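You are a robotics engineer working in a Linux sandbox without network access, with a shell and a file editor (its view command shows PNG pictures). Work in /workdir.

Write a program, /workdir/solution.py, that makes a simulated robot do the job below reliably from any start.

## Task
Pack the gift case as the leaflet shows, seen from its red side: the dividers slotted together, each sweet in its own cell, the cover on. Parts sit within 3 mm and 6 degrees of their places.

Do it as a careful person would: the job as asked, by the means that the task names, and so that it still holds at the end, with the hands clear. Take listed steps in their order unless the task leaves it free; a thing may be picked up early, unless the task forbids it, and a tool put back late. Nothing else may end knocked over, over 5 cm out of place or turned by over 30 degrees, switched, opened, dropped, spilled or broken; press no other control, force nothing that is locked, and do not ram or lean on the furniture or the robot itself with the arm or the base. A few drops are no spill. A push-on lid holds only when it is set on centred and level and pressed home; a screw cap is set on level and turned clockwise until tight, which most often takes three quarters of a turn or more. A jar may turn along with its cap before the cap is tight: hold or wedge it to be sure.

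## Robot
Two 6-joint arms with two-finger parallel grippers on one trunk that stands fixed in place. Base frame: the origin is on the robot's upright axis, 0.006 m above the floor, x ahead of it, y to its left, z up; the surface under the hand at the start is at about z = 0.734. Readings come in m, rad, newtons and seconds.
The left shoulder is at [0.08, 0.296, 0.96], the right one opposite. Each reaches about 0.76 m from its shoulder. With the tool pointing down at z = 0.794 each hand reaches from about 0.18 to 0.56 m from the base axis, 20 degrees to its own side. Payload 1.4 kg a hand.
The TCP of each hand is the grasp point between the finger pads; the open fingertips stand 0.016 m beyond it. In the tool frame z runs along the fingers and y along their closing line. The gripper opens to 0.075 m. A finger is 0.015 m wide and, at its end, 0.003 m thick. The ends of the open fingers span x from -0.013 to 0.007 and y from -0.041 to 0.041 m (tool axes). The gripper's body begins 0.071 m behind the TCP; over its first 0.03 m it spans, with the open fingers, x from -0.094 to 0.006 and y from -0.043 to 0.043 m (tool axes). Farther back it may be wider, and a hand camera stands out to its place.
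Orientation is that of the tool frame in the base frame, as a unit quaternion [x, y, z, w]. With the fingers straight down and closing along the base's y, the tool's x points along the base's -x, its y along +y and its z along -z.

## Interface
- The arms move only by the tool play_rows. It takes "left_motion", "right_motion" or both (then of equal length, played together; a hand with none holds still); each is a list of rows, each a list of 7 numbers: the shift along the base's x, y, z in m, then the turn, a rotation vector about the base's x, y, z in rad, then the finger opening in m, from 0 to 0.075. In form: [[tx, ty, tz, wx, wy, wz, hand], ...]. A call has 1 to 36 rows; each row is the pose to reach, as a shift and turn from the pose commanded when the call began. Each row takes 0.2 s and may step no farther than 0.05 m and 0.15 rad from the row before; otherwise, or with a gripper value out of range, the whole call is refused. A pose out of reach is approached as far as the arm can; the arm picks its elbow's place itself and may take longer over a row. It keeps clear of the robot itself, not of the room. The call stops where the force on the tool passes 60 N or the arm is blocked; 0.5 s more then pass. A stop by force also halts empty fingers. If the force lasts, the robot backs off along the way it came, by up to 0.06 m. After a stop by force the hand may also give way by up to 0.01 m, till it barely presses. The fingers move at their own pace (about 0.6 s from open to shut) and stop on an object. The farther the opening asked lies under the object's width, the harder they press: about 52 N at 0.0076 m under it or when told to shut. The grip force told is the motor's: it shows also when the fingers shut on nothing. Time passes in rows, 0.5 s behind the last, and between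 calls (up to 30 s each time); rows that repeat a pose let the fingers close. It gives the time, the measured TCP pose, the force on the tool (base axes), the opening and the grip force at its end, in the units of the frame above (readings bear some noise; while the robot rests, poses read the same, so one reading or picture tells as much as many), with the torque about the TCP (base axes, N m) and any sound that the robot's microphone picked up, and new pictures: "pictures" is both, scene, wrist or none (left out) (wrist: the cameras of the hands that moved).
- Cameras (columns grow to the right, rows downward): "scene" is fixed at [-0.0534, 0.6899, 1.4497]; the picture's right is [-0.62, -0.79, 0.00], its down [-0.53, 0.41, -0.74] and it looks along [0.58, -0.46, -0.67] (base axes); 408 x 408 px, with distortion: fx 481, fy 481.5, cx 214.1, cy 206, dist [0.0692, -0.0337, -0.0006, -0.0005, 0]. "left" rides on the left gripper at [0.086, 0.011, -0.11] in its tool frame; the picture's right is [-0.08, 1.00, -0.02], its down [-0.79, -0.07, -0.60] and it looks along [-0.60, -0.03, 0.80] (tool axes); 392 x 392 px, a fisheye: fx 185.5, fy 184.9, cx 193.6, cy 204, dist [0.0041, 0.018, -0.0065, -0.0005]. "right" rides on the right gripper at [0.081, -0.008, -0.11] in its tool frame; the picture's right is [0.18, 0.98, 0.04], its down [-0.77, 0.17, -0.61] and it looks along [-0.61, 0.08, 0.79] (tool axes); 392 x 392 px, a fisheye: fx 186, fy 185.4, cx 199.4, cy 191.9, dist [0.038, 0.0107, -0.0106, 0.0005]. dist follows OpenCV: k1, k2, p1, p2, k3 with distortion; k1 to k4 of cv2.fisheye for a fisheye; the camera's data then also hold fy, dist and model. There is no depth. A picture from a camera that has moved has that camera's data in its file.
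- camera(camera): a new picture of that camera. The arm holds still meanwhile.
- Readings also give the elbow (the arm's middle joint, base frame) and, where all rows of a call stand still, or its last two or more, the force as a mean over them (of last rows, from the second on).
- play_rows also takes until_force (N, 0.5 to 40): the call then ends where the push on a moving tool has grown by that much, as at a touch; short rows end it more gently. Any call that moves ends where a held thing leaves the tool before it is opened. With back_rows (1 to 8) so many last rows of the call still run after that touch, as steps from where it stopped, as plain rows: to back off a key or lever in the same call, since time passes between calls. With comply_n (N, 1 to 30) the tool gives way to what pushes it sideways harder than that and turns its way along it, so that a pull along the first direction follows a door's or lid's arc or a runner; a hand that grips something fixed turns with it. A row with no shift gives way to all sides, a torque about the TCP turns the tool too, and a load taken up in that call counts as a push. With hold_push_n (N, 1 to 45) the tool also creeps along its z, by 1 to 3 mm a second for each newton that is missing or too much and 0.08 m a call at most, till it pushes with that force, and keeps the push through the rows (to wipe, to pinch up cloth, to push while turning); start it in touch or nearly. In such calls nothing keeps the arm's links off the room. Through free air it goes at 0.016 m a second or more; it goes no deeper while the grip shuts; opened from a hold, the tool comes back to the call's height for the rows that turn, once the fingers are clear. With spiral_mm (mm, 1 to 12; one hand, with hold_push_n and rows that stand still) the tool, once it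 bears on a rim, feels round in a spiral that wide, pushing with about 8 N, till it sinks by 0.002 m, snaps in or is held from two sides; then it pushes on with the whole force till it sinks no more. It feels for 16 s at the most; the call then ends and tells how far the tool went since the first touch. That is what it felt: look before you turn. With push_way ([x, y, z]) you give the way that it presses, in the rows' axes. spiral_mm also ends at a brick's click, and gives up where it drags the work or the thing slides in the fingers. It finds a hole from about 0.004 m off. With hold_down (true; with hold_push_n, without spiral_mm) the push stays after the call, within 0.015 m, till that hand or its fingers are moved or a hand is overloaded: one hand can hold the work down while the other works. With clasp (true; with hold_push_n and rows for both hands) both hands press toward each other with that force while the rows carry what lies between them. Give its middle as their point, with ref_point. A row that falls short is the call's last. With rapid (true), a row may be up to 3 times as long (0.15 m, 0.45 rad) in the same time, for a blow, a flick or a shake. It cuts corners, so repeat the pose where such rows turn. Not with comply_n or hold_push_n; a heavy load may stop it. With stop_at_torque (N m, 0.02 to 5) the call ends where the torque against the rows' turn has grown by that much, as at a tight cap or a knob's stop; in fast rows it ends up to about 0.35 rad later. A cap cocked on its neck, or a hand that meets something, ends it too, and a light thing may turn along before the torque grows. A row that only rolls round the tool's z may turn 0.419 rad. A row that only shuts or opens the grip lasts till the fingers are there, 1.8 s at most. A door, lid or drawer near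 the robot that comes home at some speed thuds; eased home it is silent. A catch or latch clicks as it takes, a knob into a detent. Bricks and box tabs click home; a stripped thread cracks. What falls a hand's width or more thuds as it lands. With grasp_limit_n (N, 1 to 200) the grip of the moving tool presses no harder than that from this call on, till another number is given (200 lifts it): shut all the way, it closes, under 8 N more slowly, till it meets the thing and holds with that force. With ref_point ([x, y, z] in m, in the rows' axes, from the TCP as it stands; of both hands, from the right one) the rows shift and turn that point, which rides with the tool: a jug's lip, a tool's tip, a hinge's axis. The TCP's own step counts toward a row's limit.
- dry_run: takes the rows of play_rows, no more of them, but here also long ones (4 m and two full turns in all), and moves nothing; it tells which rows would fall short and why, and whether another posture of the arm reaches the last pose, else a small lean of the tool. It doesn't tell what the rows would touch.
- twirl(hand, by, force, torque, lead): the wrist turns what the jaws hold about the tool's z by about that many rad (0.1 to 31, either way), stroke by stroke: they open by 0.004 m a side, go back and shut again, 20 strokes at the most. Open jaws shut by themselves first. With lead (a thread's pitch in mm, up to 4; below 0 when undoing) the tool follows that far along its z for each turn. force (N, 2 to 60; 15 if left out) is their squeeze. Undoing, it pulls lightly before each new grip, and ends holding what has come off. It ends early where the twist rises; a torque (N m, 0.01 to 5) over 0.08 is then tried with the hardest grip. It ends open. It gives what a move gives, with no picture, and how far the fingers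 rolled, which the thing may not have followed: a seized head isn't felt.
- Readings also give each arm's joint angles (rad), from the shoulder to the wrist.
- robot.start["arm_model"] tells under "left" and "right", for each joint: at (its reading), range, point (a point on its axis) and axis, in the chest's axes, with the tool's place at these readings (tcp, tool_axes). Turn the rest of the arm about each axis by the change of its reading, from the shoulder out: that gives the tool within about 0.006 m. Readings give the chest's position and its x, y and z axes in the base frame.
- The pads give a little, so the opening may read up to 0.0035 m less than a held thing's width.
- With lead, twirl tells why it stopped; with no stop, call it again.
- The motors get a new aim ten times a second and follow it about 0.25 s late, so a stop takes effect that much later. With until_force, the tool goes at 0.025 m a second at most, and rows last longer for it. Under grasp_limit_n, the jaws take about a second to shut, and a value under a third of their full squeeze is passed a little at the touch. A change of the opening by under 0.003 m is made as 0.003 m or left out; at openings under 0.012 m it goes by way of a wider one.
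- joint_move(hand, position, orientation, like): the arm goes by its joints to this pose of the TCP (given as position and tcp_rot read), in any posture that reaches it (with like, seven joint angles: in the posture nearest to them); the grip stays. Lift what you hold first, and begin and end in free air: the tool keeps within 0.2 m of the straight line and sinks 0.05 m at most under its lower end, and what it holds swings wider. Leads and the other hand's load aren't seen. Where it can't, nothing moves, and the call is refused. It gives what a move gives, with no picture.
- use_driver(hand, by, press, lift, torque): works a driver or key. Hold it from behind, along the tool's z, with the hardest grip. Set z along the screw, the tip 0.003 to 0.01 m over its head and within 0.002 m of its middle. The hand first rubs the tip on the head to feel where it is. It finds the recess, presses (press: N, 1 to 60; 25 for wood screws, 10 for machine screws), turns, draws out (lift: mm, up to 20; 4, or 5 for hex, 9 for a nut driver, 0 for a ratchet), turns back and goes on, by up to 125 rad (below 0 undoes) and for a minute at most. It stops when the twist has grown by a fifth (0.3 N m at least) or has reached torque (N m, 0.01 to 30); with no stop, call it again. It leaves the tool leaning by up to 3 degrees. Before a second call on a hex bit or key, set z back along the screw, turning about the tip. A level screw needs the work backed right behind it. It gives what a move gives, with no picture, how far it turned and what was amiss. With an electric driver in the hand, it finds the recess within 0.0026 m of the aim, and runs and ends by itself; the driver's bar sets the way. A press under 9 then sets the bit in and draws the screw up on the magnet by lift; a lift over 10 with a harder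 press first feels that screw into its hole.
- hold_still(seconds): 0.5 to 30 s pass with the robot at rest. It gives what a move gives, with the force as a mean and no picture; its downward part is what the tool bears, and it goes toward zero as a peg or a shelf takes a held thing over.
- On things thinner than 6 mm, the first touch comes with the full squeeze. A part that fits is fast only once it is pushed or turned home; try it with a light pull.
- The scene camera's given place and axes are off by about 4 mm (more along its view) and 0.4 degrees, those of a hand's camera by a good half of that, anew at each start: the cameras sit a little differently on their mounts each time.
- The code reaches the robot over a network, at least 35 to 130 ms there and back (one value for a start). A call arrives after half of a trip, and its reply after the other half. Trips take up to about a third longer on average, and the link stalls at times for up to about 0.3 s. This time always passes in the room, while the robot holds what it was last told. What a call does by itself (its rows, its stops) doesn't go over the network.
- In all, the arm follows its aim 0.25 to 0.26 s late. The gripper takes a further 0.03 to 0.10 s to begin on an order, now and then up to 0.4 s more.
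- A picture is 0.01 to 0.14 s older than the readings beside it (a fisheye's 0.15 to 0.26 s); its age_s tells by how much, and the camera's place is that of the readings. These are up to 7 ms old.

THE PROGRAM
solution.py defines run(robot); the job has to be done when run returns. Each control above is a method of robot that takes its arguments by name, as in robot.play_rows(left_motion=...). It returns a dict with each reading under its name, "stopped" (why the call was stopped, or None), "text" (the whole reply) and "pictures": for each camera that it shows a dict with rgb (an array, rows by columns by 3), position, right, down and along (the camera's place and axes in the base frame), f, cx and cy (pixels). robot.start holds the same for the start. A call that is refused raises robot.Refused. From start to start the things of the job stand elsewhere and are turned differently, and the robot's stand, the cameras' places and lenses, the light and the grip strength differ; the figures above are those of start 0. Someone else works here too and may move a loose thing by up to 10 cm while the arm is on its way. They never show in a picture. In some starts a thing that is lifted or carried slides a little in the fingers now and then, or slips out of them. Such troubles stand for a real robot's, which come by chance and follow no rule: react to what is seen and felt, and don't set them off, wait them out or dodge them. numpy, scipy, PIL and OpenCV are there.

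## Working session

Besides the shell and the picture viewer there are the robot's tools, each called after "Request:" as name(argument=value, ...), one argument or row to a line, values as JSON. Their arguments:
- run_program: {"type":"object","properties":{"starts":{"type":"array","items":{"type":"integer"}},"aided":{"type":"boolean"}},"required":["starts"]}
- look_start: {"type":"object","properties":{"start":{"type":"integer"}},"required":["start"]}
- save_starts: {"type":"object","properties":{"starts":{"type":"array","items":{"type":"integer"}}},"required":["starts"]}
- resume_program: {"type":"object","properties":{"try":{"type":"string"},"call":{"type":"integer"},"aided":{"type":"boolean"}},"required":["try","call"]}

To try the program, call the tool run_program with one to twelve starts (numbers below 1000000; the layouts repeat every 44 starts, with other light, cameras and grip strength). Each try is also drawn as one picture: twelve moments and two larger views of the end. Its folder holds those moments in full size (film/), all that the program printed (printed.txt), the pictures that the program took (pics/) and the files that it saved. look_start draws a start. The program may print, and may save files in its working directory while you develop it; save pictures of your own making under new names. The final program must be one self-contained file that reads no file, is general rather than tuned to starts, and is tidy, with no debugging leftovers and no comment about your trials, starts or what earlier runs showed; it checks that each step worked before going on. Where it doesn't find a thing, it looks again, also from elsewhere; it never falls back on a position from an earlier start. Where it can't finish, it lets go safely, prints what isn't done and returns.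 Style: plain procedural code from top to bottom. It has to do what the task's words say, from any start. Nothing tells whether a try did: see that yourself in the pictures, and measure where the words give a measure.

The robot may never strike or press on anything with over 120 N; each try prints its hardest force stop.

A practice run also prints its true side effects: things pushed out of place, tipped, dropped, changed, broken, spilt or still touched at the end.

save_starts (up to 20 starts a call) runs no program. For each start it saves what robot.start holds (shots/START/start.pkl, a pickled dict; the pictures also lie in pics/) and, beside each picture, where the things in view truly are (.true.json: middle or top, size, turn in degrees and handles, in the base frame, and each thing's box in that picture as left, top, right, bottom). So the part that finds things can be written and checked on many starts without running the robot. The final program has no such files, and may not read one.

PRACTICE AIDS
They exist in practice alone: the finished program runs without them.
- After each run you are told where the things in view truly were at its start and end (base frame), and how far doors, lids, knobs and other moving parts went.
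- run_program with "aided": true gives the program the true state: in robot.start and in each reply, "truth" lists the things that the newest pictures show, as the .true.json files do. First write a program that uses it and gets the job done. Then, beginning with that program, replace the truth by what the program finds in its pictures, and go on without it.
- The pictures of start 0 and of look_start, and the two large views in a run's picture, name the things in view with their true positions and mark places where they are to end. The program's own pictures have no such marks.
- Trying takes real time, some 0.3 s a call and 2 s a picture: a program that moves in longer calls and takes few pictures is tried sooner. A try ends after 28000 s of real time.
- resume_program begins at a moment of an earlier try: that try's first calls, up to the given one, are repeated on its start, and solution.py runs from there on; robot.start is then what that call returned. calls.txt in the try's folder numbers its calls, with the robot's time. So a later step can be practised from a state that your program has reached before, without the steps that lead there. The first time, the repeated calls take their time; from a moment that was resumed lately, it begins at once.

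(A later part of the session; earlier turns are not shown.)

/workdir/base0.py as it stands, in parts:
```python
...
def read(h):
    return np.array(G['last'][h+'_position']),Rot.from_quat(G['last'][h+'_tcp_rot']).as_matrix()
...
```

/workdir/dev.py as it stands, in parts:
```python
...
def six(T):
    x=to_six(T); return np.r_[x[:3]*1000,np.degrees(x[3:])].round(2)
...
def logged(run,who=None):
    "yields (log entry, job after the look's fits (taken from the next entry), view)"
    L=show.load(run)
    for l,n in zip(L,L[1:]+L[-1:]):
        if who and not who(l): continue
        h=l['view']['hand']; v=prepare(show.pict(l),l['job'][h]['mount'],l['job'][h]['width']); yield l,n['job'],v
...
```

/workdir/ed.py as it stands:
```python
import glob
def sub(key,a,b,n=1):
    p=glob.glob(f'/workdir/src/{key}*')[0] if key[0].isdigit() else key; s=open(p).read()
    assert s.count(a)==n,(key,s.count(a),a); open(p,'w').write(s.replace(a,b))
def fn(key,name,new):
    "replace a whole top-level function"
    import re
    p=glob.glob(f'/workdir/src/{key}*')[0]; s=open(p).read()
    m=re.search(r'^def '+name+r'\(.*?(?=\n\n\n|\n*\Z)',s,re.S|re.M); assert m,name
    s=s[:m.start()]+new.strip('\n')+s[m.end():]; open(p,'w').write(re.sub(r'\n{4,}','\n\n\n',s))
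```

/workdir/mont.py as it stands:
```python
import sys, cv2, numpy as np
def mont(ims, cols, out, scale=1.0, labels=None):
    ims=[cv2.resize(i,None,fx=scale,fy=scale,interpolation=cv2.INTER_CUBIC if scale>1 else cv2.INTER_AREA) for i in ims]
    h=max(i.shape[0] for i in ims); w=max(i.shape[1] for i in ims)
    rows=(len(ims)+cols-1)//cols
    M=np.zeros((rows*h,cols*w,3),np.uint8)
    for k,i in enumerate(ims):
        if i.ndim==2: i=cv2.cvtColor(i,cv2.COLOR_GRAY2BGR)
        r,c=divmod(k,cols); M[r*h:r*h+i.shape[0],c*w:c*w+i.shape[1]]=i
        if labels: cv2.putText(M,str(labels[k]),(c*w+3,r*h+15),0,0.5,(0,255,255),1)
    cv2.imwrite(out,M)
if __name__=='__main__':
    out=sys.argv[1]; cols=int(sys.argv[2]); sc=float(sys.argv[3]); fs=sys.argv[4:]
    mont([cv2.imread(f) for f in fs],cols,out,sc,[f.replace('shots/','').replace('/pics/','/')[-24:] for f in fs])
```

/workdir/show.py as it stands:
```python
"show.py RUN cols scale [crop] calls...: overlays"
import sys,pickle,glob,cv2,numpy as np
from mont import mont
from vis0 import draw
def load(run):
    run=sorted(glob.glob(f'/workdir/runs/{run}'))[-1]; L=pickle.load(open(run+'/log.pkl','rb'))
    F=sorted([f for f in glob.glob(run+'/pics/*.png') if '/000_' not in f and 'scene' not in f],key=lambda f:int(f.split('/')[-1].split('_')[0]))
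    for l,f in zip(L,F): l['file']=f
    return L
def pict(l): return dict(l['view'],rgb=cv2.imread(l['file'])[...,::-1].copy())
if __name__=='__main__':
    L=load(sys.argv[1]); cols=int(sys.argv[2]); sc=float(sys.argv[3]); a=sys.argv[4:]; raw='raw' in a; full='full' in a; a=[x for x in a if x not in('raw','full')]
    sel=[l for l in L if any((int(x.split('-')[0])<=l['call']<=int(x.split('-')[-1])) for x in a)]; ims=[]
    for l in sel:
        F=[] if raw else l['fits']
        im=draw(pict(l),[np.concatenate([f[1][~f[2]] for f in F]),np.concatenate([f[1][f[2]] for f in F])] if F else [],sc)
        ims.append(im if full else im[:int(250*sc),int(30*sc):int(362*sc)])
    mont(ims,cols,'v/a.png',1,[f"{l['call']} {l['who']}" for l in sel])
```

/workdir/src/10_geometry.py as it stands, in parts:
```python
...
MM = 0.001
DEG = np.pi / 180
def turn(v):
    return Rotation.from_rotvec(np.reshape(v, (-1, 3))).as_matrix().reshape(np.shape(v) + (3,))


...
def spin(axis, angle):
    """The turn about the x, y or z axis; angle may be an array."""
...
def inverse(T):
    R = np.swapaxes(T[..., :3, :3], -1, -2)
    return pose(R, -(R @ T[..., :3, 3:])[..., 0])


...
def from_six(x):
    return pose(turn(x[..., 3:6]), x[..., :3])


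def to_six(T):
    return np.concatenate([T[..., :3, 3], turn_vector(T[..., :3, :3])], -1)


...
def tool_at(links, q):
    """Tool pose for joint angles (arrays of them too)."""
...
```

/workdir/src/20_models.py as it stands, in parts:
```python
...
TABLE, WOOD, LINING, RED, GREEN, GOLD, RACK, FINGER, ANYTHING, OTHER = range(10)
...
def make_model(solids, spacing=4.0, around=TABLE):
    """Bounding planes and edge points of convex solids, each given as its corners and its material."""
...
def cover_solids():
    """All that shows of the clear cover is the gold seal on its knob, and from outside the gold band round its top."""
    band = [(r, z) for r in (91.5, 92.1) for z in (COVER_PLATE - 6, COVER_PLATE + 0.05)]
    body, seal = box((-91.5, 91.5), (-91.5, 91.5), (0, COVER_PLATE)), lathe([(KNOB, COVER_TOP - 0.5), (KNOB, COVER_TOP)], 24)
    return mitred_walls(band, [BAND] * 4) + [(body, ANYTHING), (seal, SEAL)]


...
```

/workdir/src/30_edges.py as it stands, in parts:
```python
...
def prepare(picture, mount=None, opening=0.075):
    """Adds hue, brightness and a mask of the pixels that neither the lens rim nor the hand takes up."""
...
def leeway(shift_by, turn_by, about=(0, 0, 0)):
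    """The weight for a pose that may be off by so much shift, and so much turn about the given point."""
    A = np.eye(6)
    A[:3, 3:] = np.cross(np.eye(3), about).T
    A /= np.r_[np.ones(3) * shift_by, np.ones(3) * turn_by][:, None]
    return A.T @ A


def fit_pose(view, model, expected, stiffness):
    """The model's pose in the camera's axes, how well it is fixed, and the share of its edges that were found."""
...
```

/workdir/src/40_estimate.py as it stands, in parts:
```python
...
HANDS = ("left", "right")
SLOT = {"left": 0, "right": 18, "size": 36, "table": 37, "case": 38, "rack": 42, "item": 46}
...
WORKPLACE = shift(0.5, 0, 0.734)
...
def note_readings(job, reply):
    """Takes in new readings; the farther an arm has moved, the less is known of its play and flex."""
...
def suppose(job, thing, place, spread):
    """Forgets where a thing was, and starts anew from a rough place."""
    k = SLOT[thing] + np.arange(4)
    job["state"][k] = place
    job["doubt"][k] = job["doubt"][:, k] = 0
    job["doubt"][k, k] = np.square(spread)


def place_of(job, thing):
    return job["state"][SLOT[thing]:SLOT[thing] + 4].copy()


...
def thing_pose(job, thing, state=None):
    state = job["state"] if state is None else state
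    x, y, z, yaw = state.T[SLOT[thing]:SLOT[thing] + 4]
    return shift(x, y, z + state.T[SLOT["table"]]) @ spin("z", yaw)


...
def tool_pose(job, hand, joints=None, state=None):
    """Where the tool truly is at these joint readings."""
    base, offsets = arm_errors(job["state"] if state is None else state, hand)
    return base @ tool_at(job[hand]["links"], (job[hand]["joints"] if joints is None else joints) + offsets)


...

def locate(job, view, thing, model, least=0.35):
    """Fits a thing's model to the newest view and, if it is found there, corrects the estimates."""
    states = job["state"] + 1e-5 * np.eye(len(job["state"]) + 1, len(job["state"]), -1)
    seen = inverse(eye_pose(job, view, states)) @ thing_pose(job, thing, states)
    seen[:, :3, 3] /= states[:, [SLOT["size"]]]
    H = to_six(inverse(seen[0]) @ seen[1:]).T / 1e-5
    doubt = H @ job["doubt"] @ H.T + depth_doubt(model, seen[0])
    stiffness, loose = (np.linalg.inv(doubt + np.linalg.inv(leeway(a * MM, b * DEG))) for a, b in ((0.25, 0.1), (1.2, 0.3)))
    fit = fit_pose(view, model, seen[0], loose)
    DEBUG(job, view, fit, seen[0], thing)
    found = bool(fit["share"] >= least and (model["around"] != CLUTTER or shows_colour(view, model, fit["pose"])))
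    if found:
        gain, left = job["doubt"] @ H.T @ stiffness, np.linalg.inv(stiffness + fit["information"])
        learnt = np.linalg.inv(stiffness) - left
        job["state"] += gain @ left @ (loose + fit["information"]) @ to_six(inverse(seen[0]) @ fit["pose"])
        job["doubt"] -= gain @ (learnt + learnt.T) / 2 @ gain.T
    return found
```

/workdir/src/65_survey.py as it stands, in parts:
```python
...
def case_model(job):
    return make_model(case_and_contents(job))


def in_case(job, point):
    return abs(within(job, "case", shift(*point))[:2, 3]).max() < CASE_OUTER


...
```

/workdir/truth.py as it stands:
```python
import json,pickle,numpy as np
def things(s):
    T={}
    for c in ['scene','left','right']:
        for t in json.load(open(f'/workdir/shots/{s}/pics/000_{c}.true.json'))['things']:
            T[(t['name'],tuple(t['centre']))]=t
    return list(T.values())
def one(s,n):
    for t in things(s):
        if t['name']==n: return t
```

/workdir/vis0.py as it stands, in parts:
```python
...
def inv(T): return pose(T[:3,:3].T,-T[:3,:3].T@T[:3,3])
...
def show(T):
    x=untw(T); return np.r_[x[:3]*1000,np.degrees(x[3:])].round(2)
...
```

```bash
cd /workdir; sed -n '/def arm_links/,$p' src/10_geometry.py
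```

```text
def arm_links(start, hand):
    """Link lengths and joint limits, taken from the arm model."""
    model = start["arm_model"][hand]
    point, axis = np.array(model["point"]), np.array(model["axis"])
    tool = np.array(model["tool_axes"])
    wrist = point[5] + axis[5] * ((point[4] - point[5]) @ axis[5])
    upper, fore = point[3] - point[1], point[4] - point[3]
    limits = np.delete(np.array(model["range"]), 2, 0)
    return {
        "side": 1 if hand == "right" else -1,
        "root": np.r_[point[0, :2], start["chest position"][2] + point[1, 2]],
        "offset": np.linalg.norm((point[1] - point[0])[:2]),
        "upper": np.linalg.norm(upper),
        "fore": np.linalg.norm(fore),
        "crank": model["at"][3] - np.arccos(unit(upper) @ unit(fore)),
        "wrist": np.linalg.norm(wrist - point[4]),
        "tcp": tool @ (np.array(model["tcp"]) - wrist) * [1, 0, 1],
        "low": limits[:, 0],
        "high": limits[:, 1],
    }


def tool_at(links, q):
    """Tool pose for joint angles (arrays of them too)."""
    q1, q2, q3, q4, q5, q6 = np.moveaxis(q, -1, 0)
    side = links["side"]
    angles = np.stack([q2, q2 + q3 - links["crank"], q2 + q3 + q4], -1)
    lengths = [links["upper"], links["fore"], links["wrist"]]
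    return (shift(*links["root"]) @ spin("z", side * q1)
            @ shift(links["offset"] + np.sin(angles) @ lengths, 0, np.cos(angles) @ lengths)
            @ spin("y", angles[..., 2]) @ spin("x", side * (q5 - np.pi / 2)) @ spin("z", side * q6)
            @ shift(*links["tcp"]))


def joints_for(links, T):
    """Joint angles for tool poses, and the room (in m; 0.2 m to a radian) that is left to the nearest limit."""
    side = links["side"]
    wrist = T[..., :3, 3] - T[..., :3, :3] @ links["tcp"] - links["root"]
    azimuth = np.arctan2(wrist[..., 1], wrist[..., 0])
    R = spin("z", -azimuth) @ T
    pitch = np.arctan2(R[..., 0, 2], R[..., 2, 2]) % (2 * np.pi)
    q5 = np.pi / 2 - side * np.arcsin(np.clip(R[..., 1, 2], -1, 1))
    q6 = side * np.arctan2(R[..., 1, 0], R[..., 1, 1])
    out = np.hypot(wrist[..., 0], wrist[..., 1]) - links["offset"] - links["wrist"] * np.sin(pitch)
    up = wrist[..., 2] - links["wrist"] * np.cos(pitch)
    a, b, span = links["upper"], links["fore"], np.hypot(out, up)
    bend = np.arccos(np.clip((span ** 2 - a * a - b * b) / (2 * a * b), -1, 1))
    q2 = np.arctan2(out, up) - np.arctan2(b * np.sin(bend), a + b * np.cos(bend))
    q3 = bend + links["crank"]
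    q = np.stack([side * azimuth, q2, q3, pitch - q2 - q3, q5, q6], -1)
    room = 0.2 * np.minimum(q - links["low"], links["high"] - q).min(-1)
    return q, np.min([room, a + b - span, T[..., 0, 3] - 0.2 * T[..., 0, 2] - BODY_FRONT], 0)
```

```bash
cd /workdir && cat > e.py <<'E'
from ed import *
sub('40','''        learnt = np.linalg.inv(stiffness) - left
        job["state"] += gain @ left @ (loose + fit["information"]) @ to_six(inverse(seen[0]) @ fit["pose"])
        job["doubt"] -= gain @ (learnt + learnt.T) / 2 @ gain.T
''','''        learnt, miss = np.linalg.inv(stiffness) - left, to_six(inverse(seen[0]) @ fit["pose"])
        job["state"] += gain @ left @ (loose + fit["information"]) @ miss
        if again and np.linalg.norm(miss[3:]) > 1.5 * DEG:
            locate(job, view, thing, model, least, False)
        else:
            job["doubt"] -= gain @ (learnt + learnt.T) / 2 @ gain.T
''')
sub('40','''def locate(job, view, thing, model, least=0.35):
    """Fits a thing's model to the newest view and, if it is found there, corrects the estimates."""''','''def locate(job, view, thing, model, least=0.35, again=True):
    """Fits a thing's model to the newest view and, if it is found there, corrects the estimates: in two steps if by much."""''')
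E
PYTHONPATH=. python3 e.py
cat > t44.py <<'E'
from dev import *
import copy
def DEBUG(job,*a):
    if len(a)==4 and isinstance(a[1],dict): OUT.append(f"{a[3]} {a[1]['share']:.2f} {six(inverse(a[2])@a[1]['pose']).round(1)}")
def moved(job,v):
    r={}
    for h in HANDS:
        T=tool_at(job[h]['links'],v['joints'] if h==v['hand'] else job[h]['joints'])
        r.update({h+'_position':T[:3,3],h+'_tcp_rot':Rotation.from_matrix(T[:3,:3]).as_quat(),h+'_grip_width':0.07,h+'_gripper_force':0})
    note_readings(job,r)
model=make_model(cover_solids(),4,ANYTHING)
for run in sys.argv[1:]:
  S=list(logged(run,lambda l:l['view']['hand']=='right' and l['fits'] and l['call']>14))[:7]
  for again in (False,True):
    job=copy.deepcopy(S[0][0]['job']); first=True; print(run,again)
    for l,after,v in S[:6]:
        OUT=[]; moved(job,v)
        if l['fits'][0][0]=='case': locate(job,v,'case',case_model(job),again=again)
        else:
            if first: suppose(job,'item',place_of(after,'item'),[5*MM,5*MM,0,2*DEG]); first=False
            locate(job,v,'item',model,again=again)
        s=job['state'][18:36]
        print(l['call'],OUT,(s[:3]*1000).round(1),np.degrees(s[3:6]).round(1),np.degrees(s[6:12]).round(1))
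E
python3 t44.py 055_start29 055_start35 | sed 's/  */ /g'
```

```text
055_start29 False
24 [] [ 3.3 1.3 -3.4] [-0.3 0.2 -0. ] [-0. 0.7 0.5 5.6 1.3 -3.2]
26 [] [ 3.3 1.3 -3.4] [-0.3 0.2 -0. ] [-0. 0.7 0.5 5.6 1.3 -3.2]
28 [] [-0.2 -1. -1.6] [-0.3 0.6 0.1] [ 0.1 1.1 0.6 4.9 1.8 -3.3]
572 [] [ 3.6 -1.8 0.1] [-0.3 -0.1 0.1] [ 0.1 1.3 0.6 5.5 1.3 -2.6]
574 [] [ 5.5 -2. -0.5] [-0.5 -0.1 0.2] [ 0.1 1.3 0.2 6. 1.3 -2.3]
577 [] [ 5.5 -2. -0.5] [-0.5 -0.1 0.2] [ 0.1 1.3 0.2 6. 1.3 -2.3]
055_start29 True
24 [] [ 3.5 0.5 -2.5] [-0.3 0.2 -0. ] [-0.1 0.6 0.5 5.9 1.5 -3.2]
26 [] [ 1.1 -0.6 -1.6] [-0. 0.5 0.2] [ 0.3 0.8 0.5 6.1 2.2 -1.7]
28 [] [ 1.9 -0.9 -1.4] [-0.2 0.2 0.2] [ 0.3 0.9 0.5 6.3 1.8 -1.8]
572 [] [ 5.3 -1.6 -0.7] [-0.1 -0.2 0.2] [ 0.2 0.9 0.5 6.4 1.6 -1.8]
574 [] [ 6.6 -1.5 -1.4] [-0.3 -0.1 0.2] [ 0.2 0.9 0.2 6.7 1.5 -1.8]
577 [] [ 6.6 -1.5 -1.4] [-0.3 -0.1 0.2] [ 0.2 0.9 0.2 6.7 1.5 -1.8]
055_start35 False
25 [] [ 1.7 2.9 -3.6] [-0.2 0.2 0. ] [ 0.1 0.6 0.4 3.9 -0.5 -2.3]
27 [] [ 3.6 0.8 -1.7] [-0.8 -0.2 -0.1] [-0.2 0.7 0.5 3.7 -1.5 -2.8]
29 [] [ 4.1 -0.6 -1.7] [-0.8 -0.4 0. ] [-0.1 0.7 0.5 3.6 -1.4 -2.2]
632 [] [ 5.4 -0.4 -1.3] [-0.5 -0.6 0. ] [-0.1 0.8 0.5 3.9 -1.3 -2.1]
634 [] [ 4.9 0.5 -0.8] [-0.4 -0.6 0. ] [-0. 0.9 0.6 3.7 -1.1 -1.9]
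637 [] [ 4.9 0.5 -0.8] [-0.4 -0.6 0. ] [-0. 0.9 0.6 3.7 -1.1 -1.9]
055_start35 True
25 [] [ 1.5 2.2 -3.3] [-0.2 0.2 0. ] [ 0.1 0.6 0.4 4. -0.4 -2.3]
27 [] [ 3.4 2.2 -2.9] [-0.4 -0.1 -0.1] [-0.2 0.5 0.3 4.3 -1.1 -3. ]
29 [] [ 4.2 0.7 -3.1] [-0.5 -0.4 -0. ] [-0.1 0.5 0.3 4.3 -1.2 -2.4]
632 [] [ 6.2 1.2 -2.6] [-0.3 -0.6 -0. ] [-0.1 0.6 0.3 4.5 -1.1 -2.2]
634 [] [ 5.7 1.9 -2.3] [-0.2 -0.6 0. ] [-0. 0.7 0.3 4.4 -1. -2. ]
637 [] [ 5.7 1.9 -2.3] [-0.2 -0.6 0. ] [-0. 0.7 0.3 4.4 -1. -2. ]
```

```bash
cd /workdir && sed -i 's/^def moved(job,v):/import dev; dev.DEBUG=DEBUG\ndef moved(job,v):/' t44.py && python3 t44.py 055_start29 055_start35 | sed 's/  */ /g' | cut -c1-170
```

```text
055_start29 False
24 ['case 0.80 [19.6 38.8 28.3 6.9 -3.6 -2.5]'] [ 3.3 1.3 -3.4] [-0.3 0.2 -0. ] [-0. 0.7 0.5 5.6 1.3 -3.2]
26 ['case 0.27 [ 1.8 1.6 -0.4 0.7 -0.6 0.3]'] [ 3.3 1.3 -3.4] [-0.3 0.2 -0. ] [-0. 0.7 0.5 5.6 1.3 -3.2]
28 ['case 0.69 [ 4.2 5.7 -1.2 0.5 -0. -0.3]'] [-0.2 -1. -1.6] [-0.3 0.6 0.1] [ 0.1 1.1 0.6 4.9 1.8 -3.3]
572 ['item 0.64 [ 1.6 -0.4 -2.9 -0.7 -0.5 0.2]'] [ 3.6 -1.8 0.1] [-0.3 -0.1 0.1] [ 0.1 1.3 0.6 5.5 1.3 -2.6]
574 ['item 0.64 [-5.3 -1.1 -1.4 0.2 -0. -0.4]'] [ 5.5 -2. -0.5] [-0.5 -0.1 0.2] [ 0.1 1.3 0.2 6. 1.3 -2.3]
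577 ['item 0.30 [ 3.6 -0.3 1.4 0.3 -0.5 -0.2]'] [ 5.5 -2. -0.5] [-0.5 -0.1 0.2] [ 0.1 1.3 0.2 6. 1.3 -2.3]
055_start29 True
24 ['case 0.80 [19.6 38.8 28.3 6.9 -3.6 -2.5]', 'case 0.80 [-0.6 3.5 -2.8 0.2 0. 0.1]'] [ 3.5 0.5 -2.5] [-0.3 0.2 -0. ] [-0.1 0.6 0.5 5.9 1.5 -3.2]
26 ['case 0.71 [12.4 -0.8 1. 0.7 -1.1 -0.1]'] [ 1.1 -0.6 -1.6] [-0. 0.5 0.2] [ 0.3 0.8 0.5 6.1 2.2 -1.7]
28 ['case 0.70 [ 2. 3.1 3.6 0.6 -0.4 -0.3]'] [ 1.9 -0.9 -1.4] [-0.2 0.2 0.2] [ 0.3 0.9 0.5 6.3 1.8 -1.8]
572 ['item 0.65 [-5.8 1.1 -1.1 -0.6 0.3 -0.9]'] [ 5.3 -1.6 -0.7] [-0.1 -0.2 0.2] [ 0.2 0.9 0.5 6.4 1.6 -1.8]
574 ['item 0.64 [-4.2 -1.3 -0.9 0.3 0. -0.3]'] [ 6.6 -1.5 -1.4] [-0.3 -0.1 0.2] [ 0.2 0.9 0.2 6.7 1.5 -1.8]
577 ['item 0.29 [ 1.4 0.5 1.7 0.4 -0.5 -0.2]'] [ 6.6 -1.5 -1.4] [-0.3 -0.1 0.2] [ 0.2 0.9 0.2 6.7 1.5 -1.8]
055_start35 False
25 ['case 0.76 [22.6 15. 28.3 3.8 -3.6 -2.6]'] [ 1.7 2.9 -3.6] [-0.2 0.2 0. ] [ 0.1 0.6 0.4 3.9 -0.5 -2.3]
27 ['case 0.88 [-5.1 5.6 -4. 0. 0.2 0.3]'] [ 3.6 0.8 -1.7] [-0.8 -0.2 -0.1] [-0.2 0.7 0.5 3.7 -1.5 -2.8]
29 ['case 0.93 [-1.5 1.9 0.2 -0.4 0.3 0. ]'] [ 4.1 -0.6 -1.7] [-0.8 -0.4 0. ] [-0.1 0.7 0.5 3.6 -1.4 -2.2]
632 ['item 0.86 [ 1.6 1.7 2. -0.2 -0.5 0.6]'] [ 5.4 -0.4 -1.3] [-0.5 -0.6 0. ] [-0.1 0.8 0.5 3.9 -1.3 -2.1]
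634 ['item 0.84 [ 2.2 -4.3 0.6 -0.2 0.1 -0.3]'] [ 4.9 0.5 -0.8] [-0.4 -0.6 0. ] [-0. 0.9 0.6 3.7 -1.1 -1.9]
637 ['item 0.23 [-4.4 -1.2 -3.4 -0.3 0.5 0.2]'] [ 4.9 0.5 -0.8] [-0.4 -0.6 0. ] [-0. 0.9 0.6 3.7 -1.1 -1.9]
055_start35 True
25 ['case 0.76 [22.6 15. 28.3 3.8 -3.6 -2.6]', 'case 0.76 [ 0.7 2.4 -0.9 0.1 0. 0. ]'] [ 1.5 2.2 -3.3] [-0.2 0.2 0. ] [ 0.1 0.6 0.4 4. -0.4 -2.3]
27 ['case 0.88 [-5.8 3.4 -3.2 -0.1 0.2 0.3]'] [ 3.4 2.2 -2.9] [-0.4 -0.1 -0.1] [-0.2 0.5 0.3 4.3 -1.1 -3. ]
29 ['case 0.92 [-2. 1.2 0.7 -0.5 0.3 0. ]'] [ 4.2 0.7 -3.1] [-0.5 -0.4 -0. ] [-0.1 0.5 0.3 4.3 -1.2 -2.4]
632 ['item 0.85 [-0. 0.2 1.1 -0.2 -0.4 0.5]'] [ 6.2 1.2 -2.6] [-0.3 -0.6 -0. ] [-0.1 0.6 0.3 4.5 -1.1 -2.2]
634 ['item 0.84 [ 1.6 -4. 0.5 -0.3 0.2 -0.3]'] [ 5.7 1.9 -2.3] [-0.2 -0.6 0. ] [-0. 0.7 0.3 4.4 -1. -2. ]
637 ['item 0.24 [-4.1 -1. -4.2 -0.4 0.5 0.1]'] [ 5.7 1.9 -2.3] [-0.2 -0.6 0. ] [-0. 0.7 0.3 4.4 -1. -2. ]
```

```bash
cd /workdir && cat > t45.py <<'E'
"collect free fits of case/cover/rack per run -> cache/obs_RUN.pkl"
from dev import *
import os
from multiprocessing import Pool
def one(run):
    f=f'cache/obs_{run}.pkl'
    if os.path.exists(f): return
    out=[]; cover=make_model(cover_solids(),4,ANYTHING); seen=[]
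    L=show.load(run)
    for l in L:
        if not l['fits']: continue
        job=l['job']; h=l['view']['hand']
        for thing,_,ok,T,T0 in l['fits']:
            iscover=thing=='item' and len(ok)>250 and not in_case(job,job['cover'])
            if not(thing=='case' and ok.mean()>0.55 or iscover and ok.mean()>0.55): continue
            q=l['view']['joints']
            if any(hh==h and abs(qq-q).max()<4*DEG for hh,qq in seen): continue
            seen.append((h,q))
            v=prepare(show.pict(l),job[h]['mount'],job[h]['width'])
            fit=fit_pose(v,cover if iscover else case_model(job),T,leeway(2*MM,0.6*DEG))
            out.append(dict(call=l['call'],hand=h,q=q,thing='item' if iscover else 'case',T=fit['pose'],info=fit['information'],share=fit['share'],who=l['who'],item=place_of(job,'item')))
    pickle.dump((L[-1]['job'],out),open(f,'wb'))
os.makedirs('cache',exist_ok=True)
runs=[r.split('/')[-1] for p in sys.argv[1:] for r in sorted(glob.glob('runs/'+p+'*'))]
with Pool(2) as P: P.map(one,runs,1)
for r in runs:
    job,o=pickle.load(open(f'cache/obs_{r}.pkl','rb'))
    print(r,*[f"{h[0]} {sum(x['hand']==h for x in o)} {np.degrees(job['state'][SLOT[h]+6:SLOT[h]+12]).round(1)}" for h in HANDS])
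E
OMP_NUM_THREADS=1 OPENBLAS_NUM_THREADS=1 python3 t45.py 042 048 055 | sed 's/  */ /g'
```

```text
042_start0 l 39 [-0.2 0.7 0.7 1.2 -1.3 -0.8] r 9 [-0. 0.4 0.3 -1.5 -0.6 4.8]
042_start18 l 23 [-0.1 0.7 0.5 0.6 -2. 2.4] r 36 [ 0.2 0.4 0.5 -0.8 1.2 1.9]
042_start2 l 26 [-0.2 1.4 -0.6 2.8 0.2 -0.6] r 25 [ 0. 0. 0.9 -0.8 -1.5 4.4]
042_start34 l 16 [ 0.1 0.4 0.3 1.1 -0.2 1.7] r 42 [-0.1 0.6 0.8 0.7 -0.1 -1.5]
042_start37 l 26 [-0. 0.5 2.9 -6.1 -2. -0.2] r 39 [ 0. 0.7 0.2 0.2 1.9 -0.7]
042_start40 l 11 [-0.3 0.7 0.8 -3.5 -2. 1.4] r 42 [ 0.1 0.8 0.1 -0.5 1.1 -4.9]
042_start42 l 13 [-0.4 1. 0.6 -1.7 -2.2 -1. ] r 40 [-0.3 0. 1.5 -4.2 -2.6 -3.3]
042_start5 l 7 [-0.2 0.6 -0.1 -2.3 0.1 -0.6] r 10 [-0.1 0.6 0.3 -1.4 -0.5 -2.5]
048_start12 l 22 [ 0.3 -0.3 0.7 -1.3 1.4 1. ] r 52 [-0.2 1.5 -3.1 6.1 1.1 -3.4]
048_start13 l 42 [-0.2 1.3 0.4 -0. -0.8 3.3] r 10 [-0.1 0.4 0.7 -3. 0.3 -2.3]
048_start15 l 27 [0.1 0.5 0.1 1.8 1.4 0.9] r 36 [-0.2 1.3 -0.5 1.3 -1.7 2. ]
048_start16 l 59 [-0.3 0.7 0.3 -4. -1. -4.2] r 22 [-0.2 1.1 -0.5 0.1 -0.7 2.4]
048_start17 l 0 [ 0. -0.1 -0. -0.1 -0.4 0.2] r 0 [ 0. 0.2 -0.1 -1.7 -1.1 -1.1]
048_start19 l 4 [ 0.3 0.1 -0.1 -0.2 1.1 -2.1] r 23 [ 0.2 2.5 -2.7 6.3 -0.1 -2.7]
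048_start22 l 34 [ 0. 1.3 0.1 -1.8 2.4 -0.7] r 37 [ 0.1 0.5 1.8 -5. -1. -2.3]
048_start23 l 14 [-0.4 0.3 1. -1.3 -2.5 -2.2] r 56 [-0. 0.2 0.4 -0.3 -0.4 -2.2]
048_start26 l 14 [ 0.1 0.5 0.8 -2.3 1.1 0.4] r 50 [-0.1 0.3 0. 0.4 -1.8 0.5]
048_start28 l 41 [-0.1 1.1 0.8 0.5 0.2 -0.3] r 24 [-0.4 0.6 0.2 2.6 -3.4 -1.3]
048_start3 l 33 [-0.7 0.9 0.5 -0.8 -1.5 3.3] r 46 [-0.4 0.6 0.4 -2.2 -3.4 -0.8]
048_start6 l 4 [ 0.2 0.3 0. 0. 1.9 -1.8] r 24 [-0.1 1.1 -0.1 1.8 0.8 1.3]
055_start16 l 49 [-0.2 0.6 1.7 -4.8 -1. -3.7] r 25 [-0.3 1.1 -0. -0.4 -0.8 2.2]
055_start17 l 29 [-0.2 0.6 0.5 -1.8 -0.1 1.2] r 50 [ 0.1 0.6 -0.1 -1.5 -1.1 -0.2]
055_start19 l 27 [ 0.1 0.2 0.6 -0.9 0.9 -1.9] r 44 [ 0.2 2.5 -3.3 6.6 -0.4 -3.3]
055_start29 l 45 [ 0. 1. 0.2 0.9 -1.2 -1.8] r 7 [ 0.2 1.9 -0.9 6.4 1. -2.7]
055_start31 l 31 [-0.2 1.4 -0.1 2.3 -1. -1.2] r 43 [-0.1 0.3 0.5 -0.8 -1.5 -2. ]
055_start32 l 62 [ 0.1 0.7 0.7 4.1 -2.4 3.4] r 34 [-0.3 1.3 -1.2 3.8 0.3 -2.1]
055_start33 l 65 [-0.2 0.5 -0.9 3. -0.5 1.9] r 5 [-0.2 -0.1 -0.4 0.2 -0.2 -0.4]
055_start35 l 57 [ 0. 0.7 -0.1 0.5 -0.9 -1.5] r 9 [-0. 0.8 -0.4 4.9 -1.4 -1.5]
055_start38 l 33 [0.1 0.7 0.5 0.2 0.9 2.4] r 41 [ 0. 1.2 0.4 -1.6 -0.3 1.7]
055_start39 l 19 [ 0.1 1.5 -1.3 3.7 2.1 -0.3] r 57 [-0.3 4.3 -4.8 8.1 0.5 -2.2]
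055_start41 l 32 [ 0.1 0.4 1.9 -5.8 1.3 -0.3] r 30 [-0. 1.3 -3.2 6.2 -1.9 -3.7]
055_start6 l 35 [ 0.3 0.6 0.3 0.3 2.1 -1.1] r 38 [ 0.2 0.8 -0.4 1.8 0.7 1.1]
```

```bash
cd /workdir && cat > t46.py <<'E'
from dev import *
from scipy.optimize import least_squares
def fitrun(job,obs,h,sig,verbose=False):
    O=[o for o in obs if o['hand']==h and o['thing']=='case']
    q=np.array([o['q'] for o in O]); T=np.array([o['T'] for o in O]); links=job[h]['links']; size=job['state'][36]
    C=thing_pose(job,'case'); keep=[]
    # quarter-turn of early fits
    P=inverse(tool_pose(job,h,q)@job[h]['mount'])@C
    for i in range(len(O)):
        k=np.round(to_six(inverse(T[i])@P[i])[5]/(np.pi/2)); T[i]=T[i]@spin('z',k*np.pi/2)
    def pred(p):
        base=WORKPLACE@from_six(p[:6])@inverse(WORKPLACE)
        qq=q+p[6:12]+p[18:24]*(q-q.mean(0))
        L=dict(links,wrist=links['wrist']+p[25],fore=links['fore']+p[26],upper=links['upper']+p[27])
        E=base@tool_at(L,qq)@from_six(p[12:18])@job[h]['mount']
        S=inverse(E)@C; S[:,:3,3]/=size+p[24]; return S
    W=np.array([np.linalg.cholesky(np.linalg.inv(np.linalg.inv(o['info']+leeway(0.01,0.1))+np.linalg.inv(leeway(0.8*MM,0.15*DEG)))).T for o in O])
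    free=sig>0
    def res(x):
        p=np.zeros(len(sig)); p[free]=x*sig[free]
        return np.r_[np.einsum('nij,nj->ni',W,to_six(inverse(T)@pred(p))).ravel(),x]
    r=least_squares(res,np.zeros(free.sum())); p=np.zeros(len(sig)); p[free]=r.x*sig[free]
    e=to_six(inverse(T)@pred(p))
    return 2*r.cost+np.linalg.slogdet(r.jac.T@r.jac)[1],p,np.sqrt((e**2).mean(0)),len(O)
def S(off=(0.4,0.5,0.5,2,1.5,3),tt=(0,0,0),tr=(0,0,0),gain=0,size=0.003,link=0):
    return np.r_[np.array([7,7,5])*MM,np.array([0.4,0.5,0.3])*DEG,np.array(off)*DEG,np.array(tt)*MM,np.array(tr)*DEG,np.ones(6)*gain,size,np.ones(3)*link*MM]
if __name__=='__main__':
  for run,h in [('055_start39','right'),('055_start19','right'),('055_start41','right'),('055_start41','left'),('048_start12','right'),('042_start37','left'),('055_start32','left'),('048_start3','right'),('048_start28','right'),('042_start40','right')]:
    job,obs=pickle.load(open(f'cache/obs_{run}.pkl','rb')); print(run,h)
    for name,s in dict(base=S(),tool=S(tt=(10,10,10),tr=(3,3,0)),gain=S(gain=0.02)).items():
        c,p,e,n=fitrun(job,obs,h,s)
        print(' ',name,n,round(c),'off',np.degrees(p[6:12]).round(1),*(['tt',(p[12:15]*1000).round(1),np.degrees(p[15:17]).round(1)] if name=='tool' else []),'rms',(e[:3]*1000).round(1),np.degrees(e[3:]).round(2))
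E
python3 t46.py | sed 's/  */ /g'; python3 -c "
import pickle
j,o=pickle.load(open('/workdir/cache/obs_055_start39.pkl','rb'));print(j['right']['links'])"
```

```text
055_start39 right
 base 54 1549 off [-0.2 4.9 -6.9 9.4 0.6 -2. ] rms [1.6 1.4 1.7] [0.24 0.47 0.31]
 tool 54 1411 off [-0.1 4.3 -6.8 8.9 0.7 -2. ] tt [ 4.3 -0.4 3.8] [-0. -0.3] rms [1.4 1.1 1.3] [0.25 0.45 0.31]
 gain 54 932 off [-0.3 1.8 -2.7 8.4 0.7 -2.3] rms [1.4 1.2 0.8] [0.31 0.31 0.32]
055_start19 right
 base 41 1356 off [ 0. 2.4 -3.9 7.4 -0.2 -3.4] rms [2.8 2.5 1. ] [0.34 0.28 0.22]
 tool 41 1284 off [ 0.2 2.1 -3.7 6.4 -0.3 -3.1] tt [ 2.8 -0.6 0.9] [0.2 0. ] rms [2.7 2.3 0.8] [0.32 0.29 0.22]
 gain 41 1185 off [ 0. 1. -1.6 6. -0.1 -3.5] rms [2.5 2.5 0.8] [0.32 0.29 0.22]
055_start41 right
 base 30 923 off [-0.3 1. -3.2 7. -1.8 -4.3] rms [2.9 2.3 0.7] [0.2 0.29 0.27]
 tool 30 940 off [-0.3 0.8 -3.1 6.9 -1.8 -4.4] tt [1.9 0. 3. ] [-0.1 -0.1] rms [2.9 2.3 0.6] [0.21 0.28 0.27]
 gain 30 887 off [-0.3 0.8 -2. 5.6 -1.7 -4.4] rms [2.7 2.5 0.7] [0.23 0.25 0.26]
055_start41 left
 base 32 1684 off [ 0.1 0.5 1.7 -5.5 1.1 0.1] rms [3.3 3.5 1.5] [0.24 0.42 0.41]
 tool 32 1672 off [-0.1 0.5 1.7 -5.6 1.4 -0.3] tt [ 1. -0.7 1.4] [0.3 0.2] rms [3.4 3.3 1.5] [0.24 0.37 0.42]
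 gain 32 1654 off [ 0.1 -0.4 2.2 -4.8 1.2 -0. ] rms [3.5 3.3 1.2] [0.26 0.36 0.42]
048_start12 right
 base 48 992 off [-0.1 1.8 -3.6 6.5 1.2 -3.4] rms [2.4 1.2 0.7] [0.23 0.3 0.26]
 tool 48 801 off [-0.1 1.6 -3.6 6.3 1.1 -3.2] tt [ 1.8 -1.2 -3.2] [-0. 0.4] rms [1.9 1.2 0.6] [0.17 0.25 0.24]
 gain 48 758 off [-0.2 0.4 -2.2 6.5 1.2 -3.5] rms [2.1 1.3 0.5] [0.22 0.2 0.22]
042_start37 left
 base 26 622 off [-0.3 1.2 1.5 -5.1 -2.4 -0.5] rms [1.5 1.3 2.5] [0.25 0.33 0.22]
 tool 26 585 off [-0.3 1. 1.4 -4.5 -2.4 -0.4] tt [3.2 0.2 1.1] [ 0. -0.7] rms [1.5 1.3 2.2] [0.22 0.34 0.21]
 gain 26 504 off [-0.2 0.1 2.9 -5.3 -2.3 -0.4] rms [1.9 1.2 1.5] [0.24 0.25 0.22]
055_start32 left
 base 62 1614 off [-0.4 2.3 -1.4 4.6 -2. 2.6] rms [2.5 1.9 1.1] [0.29 0.46 0.29]
 tool 62 1514 off [-0.3 1.8 -1.3 4.3 -2. 2.8] tt [3. 1.4 0.4] [-0.1 0.1] rms [2.3 1.7 0.9] [0.29 0.47 0.29]
 gain 62 1414 off [-0.3 0.4 0.5 4.6 -2. 2.7] rms [2.4 1.7 0.8] [0.29 0.38 0.28]
048_start3 right
 base 43 591 off [-0.3 0.2 0.6 -2.3 -3.2 -0.6] rms [1.2 1.1 0.7] [0.34 0.31 0.23]
 tool 43 586 off [-0.2 0.1 0.5 -2.5 -3.3 -0.5] tt [ 1.3 -0.3 -0.6] [0.1 0.1] rms [1. 1.1 0.6] [0.33 0.3 0.23]
 gain 43 563 off [-0.3 -0.4 0.9 -2. -3.3 -0.6] rms [0.9 1.2 0.6] [0.32 0.3 0.23]
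048_start28 right
 base 20 275 off [-0.3 0.3 0.5 2.7 -3.2 -1.1] rms [1.4 1.4 0.8] [0.22 0.25 0.17]
 tool 20 286 off [-0.4 0.2 0.7 2.3 -3.2 -1.1] tt [ 1.5 -0.3 -0.6] [-0.1 0.1] rms [1.3 1.3 0.8] [0.21 0.24 0.17]
 gain 20 261 off [-0.3 0.2 0.5 2.4 -3.2 -1.1] rms [1.1 1.3 0.8] [0.21 0.25 0.15]
042_start40 right
 base 39 446 off [ 0.2 1. 0.3 -0.7 1.2 -4.7] rms [1.2 1. 0.6] [0.28 0.21 0.23]
 tool 39 439 off [ 0.2 1. 0.1 -0.2 1.2 -4.6] tt [-0.2 -0.5 -4.2] [-0. -0.1] rms [1. 1. 0.6] [0.27 0.2 0.23]
 gain 39 443 off [ 0.2 0.5 0.5 -0.3 1.2 -4.6] rms [1. 1.1 0.7] [0.29 0.22 0.22]
{'side': 1, 'root': array([ 0.06, -0.3 ,  0.96]), 'offset': np.float64(0.02000249984376952), 'upper': np.float64(0.26396692974689084), 'fore': np.float64(0.25224075800710716), 'crank': np.float64(0.2403639877935455), 'wrist': np.float64(0.07400283287588905), 'tcp': array([ 0.04400306, -0.        ,  0.16631852]), 'low': array([-2.58309, -1.53589,  0.03491, -1.53589,  0.03491, -2.05949]), 'high': array([3.01942, 2.05949, 3.05433, 1.53589, 3.10669, 2.05949])}
```

```bash
cd /workdir && python3 - <<'E'
s=open('t46.py').read()
s=s.replace("E=base@tool_at(L,qq)@from_six(p[12:18])@job[h]['mount']","""A=tool_at(L,qq); B=tool_at(L,qq+np.r_[0,0,0,p[28:31]]); B[:,:3,3]=A[:,:3,3]; B[:,:3,:3]=turn(p[31:34])@B[:,:3,:3]
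        E=base@B@from_six(p[12:18])@job[h]['mount']""")
s=s.replace("size=0.003,link=0):","size=0.003,link=0,rot=0,wr=0,b=1):").replace("np.ones(3)*link*MM]","np.ones(3)*link*MM,np.ones(3)*rot*DEG,np.ones(3)*wr*DEG]").replace("np.array([7,7,5])*MM,np.array([0.4,0.5,0.3])*DEG","b*np.array([7,7,5])*MM,b*np.array([0.4,0.5,0.3])*DEG")
s=s.replace("dict(base=S(),tool=S(tt=(10,10,10),tr=(3,3,0)),gain=S(gain=0.02))","dict(loose=S(off=(3,3,4,5,3,3)),rot=S(off=(.4,.5,.5,.5,.5,.5),rot=4),world=S(off=(.4,.5,.5,.5,.5,.5),wr=4),tool=S(off=(.4,.5,.5,.5,.5,.5),tr=(4,4,4)),all=S(off=(3,3,4,5,3,3),rot=4,b=3))")
s=s.replace("*(['tt',(p[12:15]*1000).round(1),np.degrees(p[15:17]).round(1)] if name=='tool' else [])","np.degrees(p[28:31]).round(1),(p[:3]*1000).round(),np.degrees(p[3:6]).round(1)")
s=s.replace(",('048_start3','right'),('048_start28','right'),('042_start40','right')","")
open('t46.py','w').write(s)
E
python3 t46.py | sed 's/  */ /g'
```

```text
055_start39 right
 loose 54 1132 off [-0.3 8.6 -9.3 9.2 0.6 -2.1] [0. 0. 0.] [ 3. -12. 18.] [ 0.1 -1.9 0.2] rms [1.1 1.5 1.4] [0.27 0.47 0.31]
 rot 54 1855 off [-0.1 5.3 -6.5 8.6 1.4 -1.7] [ 0. -0.9 -0.2] [ 3. -12. 2.] [-0.6 -1. 0.1] rms [1.7 1.5 1.4] [0.25 0.47 0.3 ]
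 world 54 1864 off [ 0. 5.4 -6.5 8.5 0.6 -2.1] [0. 0. 0.] [ 4. -16. 3.] [-0.7 -0.7 0.3] rms [1.8 1.4 1.4] [0.24 0.47 0.31]
 tool 54 1856 off [-0. 5.4 -6.5 8.4 0.6 -1.7] [0. 0. 0.] [ 4. -15. 3.] [-0.6 -0.8 0.2] rms [1.8 1.5 1.5] [0.23 0.45 0.31]
 all 54 1074 off [-0.2 9.4 -9.6 9.8 1.9 -2.1] [-0.7 -1.5 0.2] [ 5. -8. 24.] [ 0. -2.4 0.2] rms [0.9 1.4 1.3] [0.3 0.47 0.3 ]
055_start19 right
 loose 41 1236 off [ 0. 4.1 -5.4 7.8 -0.2 -3.5] [0. 0. 0.] [9. 0. 2.] [ 0.2 -1.6 0.1] rms [2.5 2.7 0.9] [0.35 0.27 0.22]
 rot 41 1563 off [ 0.1 3.1 -3. 5.9 0. -3.2] [-0.3 -0.3 -0.1] [ 8. -1. 5.] [-0.2 -1. 0.2] rms [3. 2.3 0.8] [0.34 0.29 0.22]
 world 41 1519 off [ 0.5 2.9 -3. 5.8 0. -3.7] [0. 0. 0.] [ 9. -5. 3.] [-0.7 -0.8 0.4] rms [3.1 2.2 0.8] [0.34 0.27 0.23]
 tool 41 1532 off [ 0.3 3. -3. 5.5 -0.4 -3.1] [0. 0. 0.] [ 7. -4. 4.] [-0.2 -0.9 0.3] rms [3.1 2.3 0.9] [0.33 0.3 0.22]
 all 41 1217 off [ 0.1 4.5 -5.6 8.5 0.1 -4. ] [-1.1 -0.5 0.7] [11. 1. 5.] [ 0. -1.6 0.1] rms [2.4 2.6 0.8] [0.35 0.29 0.22]
055_start41 right
 loose 30 848 off [-0.5 2.9 -5. 7.5 -1.9 -4.4] [0. 0. 0.] [ 8. 4. -4.] [-0.1 -1. 0. ] rms [2.5 2.6 0.8] [0.21 0.29 0.27]
 rot 30 1135 off [-0.3 1.4 -2.4 5.3 -1.5 -3.2] [ 0.5 -0.3 -1.1] [ 8. 2. -5.] [-0.3 -0.6 -0.1] rms [3.2 2.2 0.9] [0.2 0.29 0.27]
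 world 30 1140 off [ 0.1 1.5 -2.4 5.4 -1.3 -4.3] [0. 0. 0.] [10. -1. -4.] [-0.7 -0.6 0.2] rms [3.2 2.1 0.8] [0.2 0.3 0.26]
 tool 30 1142 off [-0.2 1.5 -2.4 5.5 -1.7 -3.1] [0. 0. 0.] [ 9. 1. -5.] [-0.5 -0.3 -0. ] rms [3.2 2.2 0.7] [0.2 0.3 0.27]
 all 30 851 off [-0.4 3.3 -5.3 8.4 -1.8 -4.6] [-1.2 -0.2 0.3] [11. 5. -1.] [-0.3 -1. -0. ] rms [2.4 2.6 0.7] [0.21 0.29 0.28]
055_start41 left
 loose 32 1675 off [ 0.2 0.1 2.3 -5.8 1.1 0.1] [0. 0. 0.] [-13. 8. 8.] [0.3 0. 0. ] rms [3.2 3.6 1.6] [0.24 0.42 0.41]
 rot 32 1787 off [ 0. 0.4 1.1 -4.7 0.7 0.5] [-0.2 0.5 -0.7] [-14. 8. 6.] [0.2 0.1 0. ] rms [3.5 3.3 1.6] [0.25 0.42 0.42]
 world 32 1757 off [-0.3 0.3 1.1 -4.6 0.6 0.4] [0. 0. 0.] [-16. 5. 5.] [0. 0.4 0.2] rms [3.5 3.2 1.7] [0.23 0.42 0.4 ]
 tool 32 1767 off [-0.1 0.5 1.2 -4.9 1.3 0.3] [0. 0. 0.] [-15. 5. 7.] [ 0.1 -0.2 0.1] rms [3.5 3.2 1.6] [0.23 0.37 0.42]
 all 32 1663 off [-0. 0.7 2.5 -7.2 0.6 0.6] [ 1.5 0.5 -0.7] [-16. 9. 13.] [-0.1 -0.6 0. ] rms [3.1 3.6 1.5] [0.25 0.42 0.41]
048_start12 right
 loose 48 916 off [-0.2 2.9 -4.3 6.5 1.2 -3.4] [0. 0. 0.] [5. 1. 2.] [ 0.1 -1. 0. ] rms [2.4 1.2 0.6] [0.24 0.3 0.26]
 rot 48 1178 off [-0. 2. -3.4 6. 2.1 -3.2] [ 0. -1. 0.1] [ 4. 1. -1.] [-0.3 -0.7 0. ] rms [2.4 1.3 0.6] [0.22 0.31 0.25]
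 world 48 1185 off [-0.2 2.2 -3.4 5.9 1. -3.1] [0. 0. 0.] [ 4. 0. -0.] [-0.1 -0.5 -0.1] rms [2.5 1.2 0.6] [0.22 0.31 0.24]
 tool 48 1083 off [-0.1 2.1 -3.3 5.6 1.1 -3.3] [0. 0. 0.] [ 4. -1. -0.] [-0.1 -0.8 -0. ] rms [2.4 1.2 0.8] [0.18 0.26 0.25]
 all 48 861 off [ 0.1 2.8 -4.5 7.5 3.3 -4.7] [-0.8 -2.2 1.7] [ 5. 6. -0.] [-0.2 -1. -0. ] rms [2. 1.4 0.8] [0.22 0.32 0.24]
042_start37 left
 loose 26 608 off [-0.5 1.1 2.3 -5.6 -2.4 -0.5] [0. 0. 0.] [-6. -2. 9.] [ 0.1 -1.1 0.1] rms [1.4 1.4 2.5] [0.25 0.33 0.21]
 rot 26 591 off [-0.2 0.7 1. -1.8 -1.3 0.1] [-3. -1.1 -0.5] [-2. -6. 4.] [ 0.6 -0.3 0.2] rms [1.6 1.2 2.1] [0.25 0.34 0.22]
 world 26 592 off [-0.4 0.2 0.9 -2. -2.1 -0.2] [0. 0. 0.] [-4. -3. -1.] [0.9 0.3 0.3] rms [1.6 1.2 2.1] [0.26 0.31 0.22]
 tool 26 660 off [-0.3 1. 0.8 -3.6 -2.1 -0.1] [0. 0. 0.] [-6. -1. 3.] [ 0.2 -0.7 0.2] rms [1.6 1.2 2.3] [0.23 0.35 0.22]
 all 26 564 off [-0.5 1. 2.5 -3.6 -3. -1.2] [-2.2 0.5 0.8] [ 1. -5. 12.] [ 0.2 -1. 0.1] rms [1.4 1.4 2.1] [0.25 0.34 0.21]
055_start32 left
 loose 62 1584 off [-0.6 3.1 -1.8 4.6 -2.1 2.6] [0. 0. 0.] [ 8. -2. 12.] [-0.2 -1.1 -0.1] rms [2.4 1.9 1.1] [0.29 0.46 0.29]
 rot 62 1670 off [-0.2 2.5 -1.1 3.7 -1.1 0.8] [ 0.6 -0.9 2.1] [ 6. -0. 10.] [-0. -0.9 0.1] rms [2.4 1.9 1. ] [0.3 0.46 0.29]
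 world 62 1628 off [-0.1 2.6 -1.3 4.1 -1.1 1.8] [0. 0. 0.] [ 8. 1. 11.] [ 0.3 -1. -0.1] rms [2.4 1.8 1.1] [0.29 0.47 0.26]
 tool 62 1672 off [-0.3 2.4 -1.2 4. -2. 0.8] [0. 0. 0.] [ 8. 1. 10.] [-0. -0.7 0.1] rms [2.4 1.8 1. ] [0.3 0.47 0.29]
 all 62 1573 off [-0.4 3.6 -1.8 4.3 -1.8 1.2] [ 0.2 -0.2 1.6] [ 9. -2. 17.] [-0.4 -1.4 -0. ] rms [2.3 1.9 1.1] [0.3 0.46 0.29]
```

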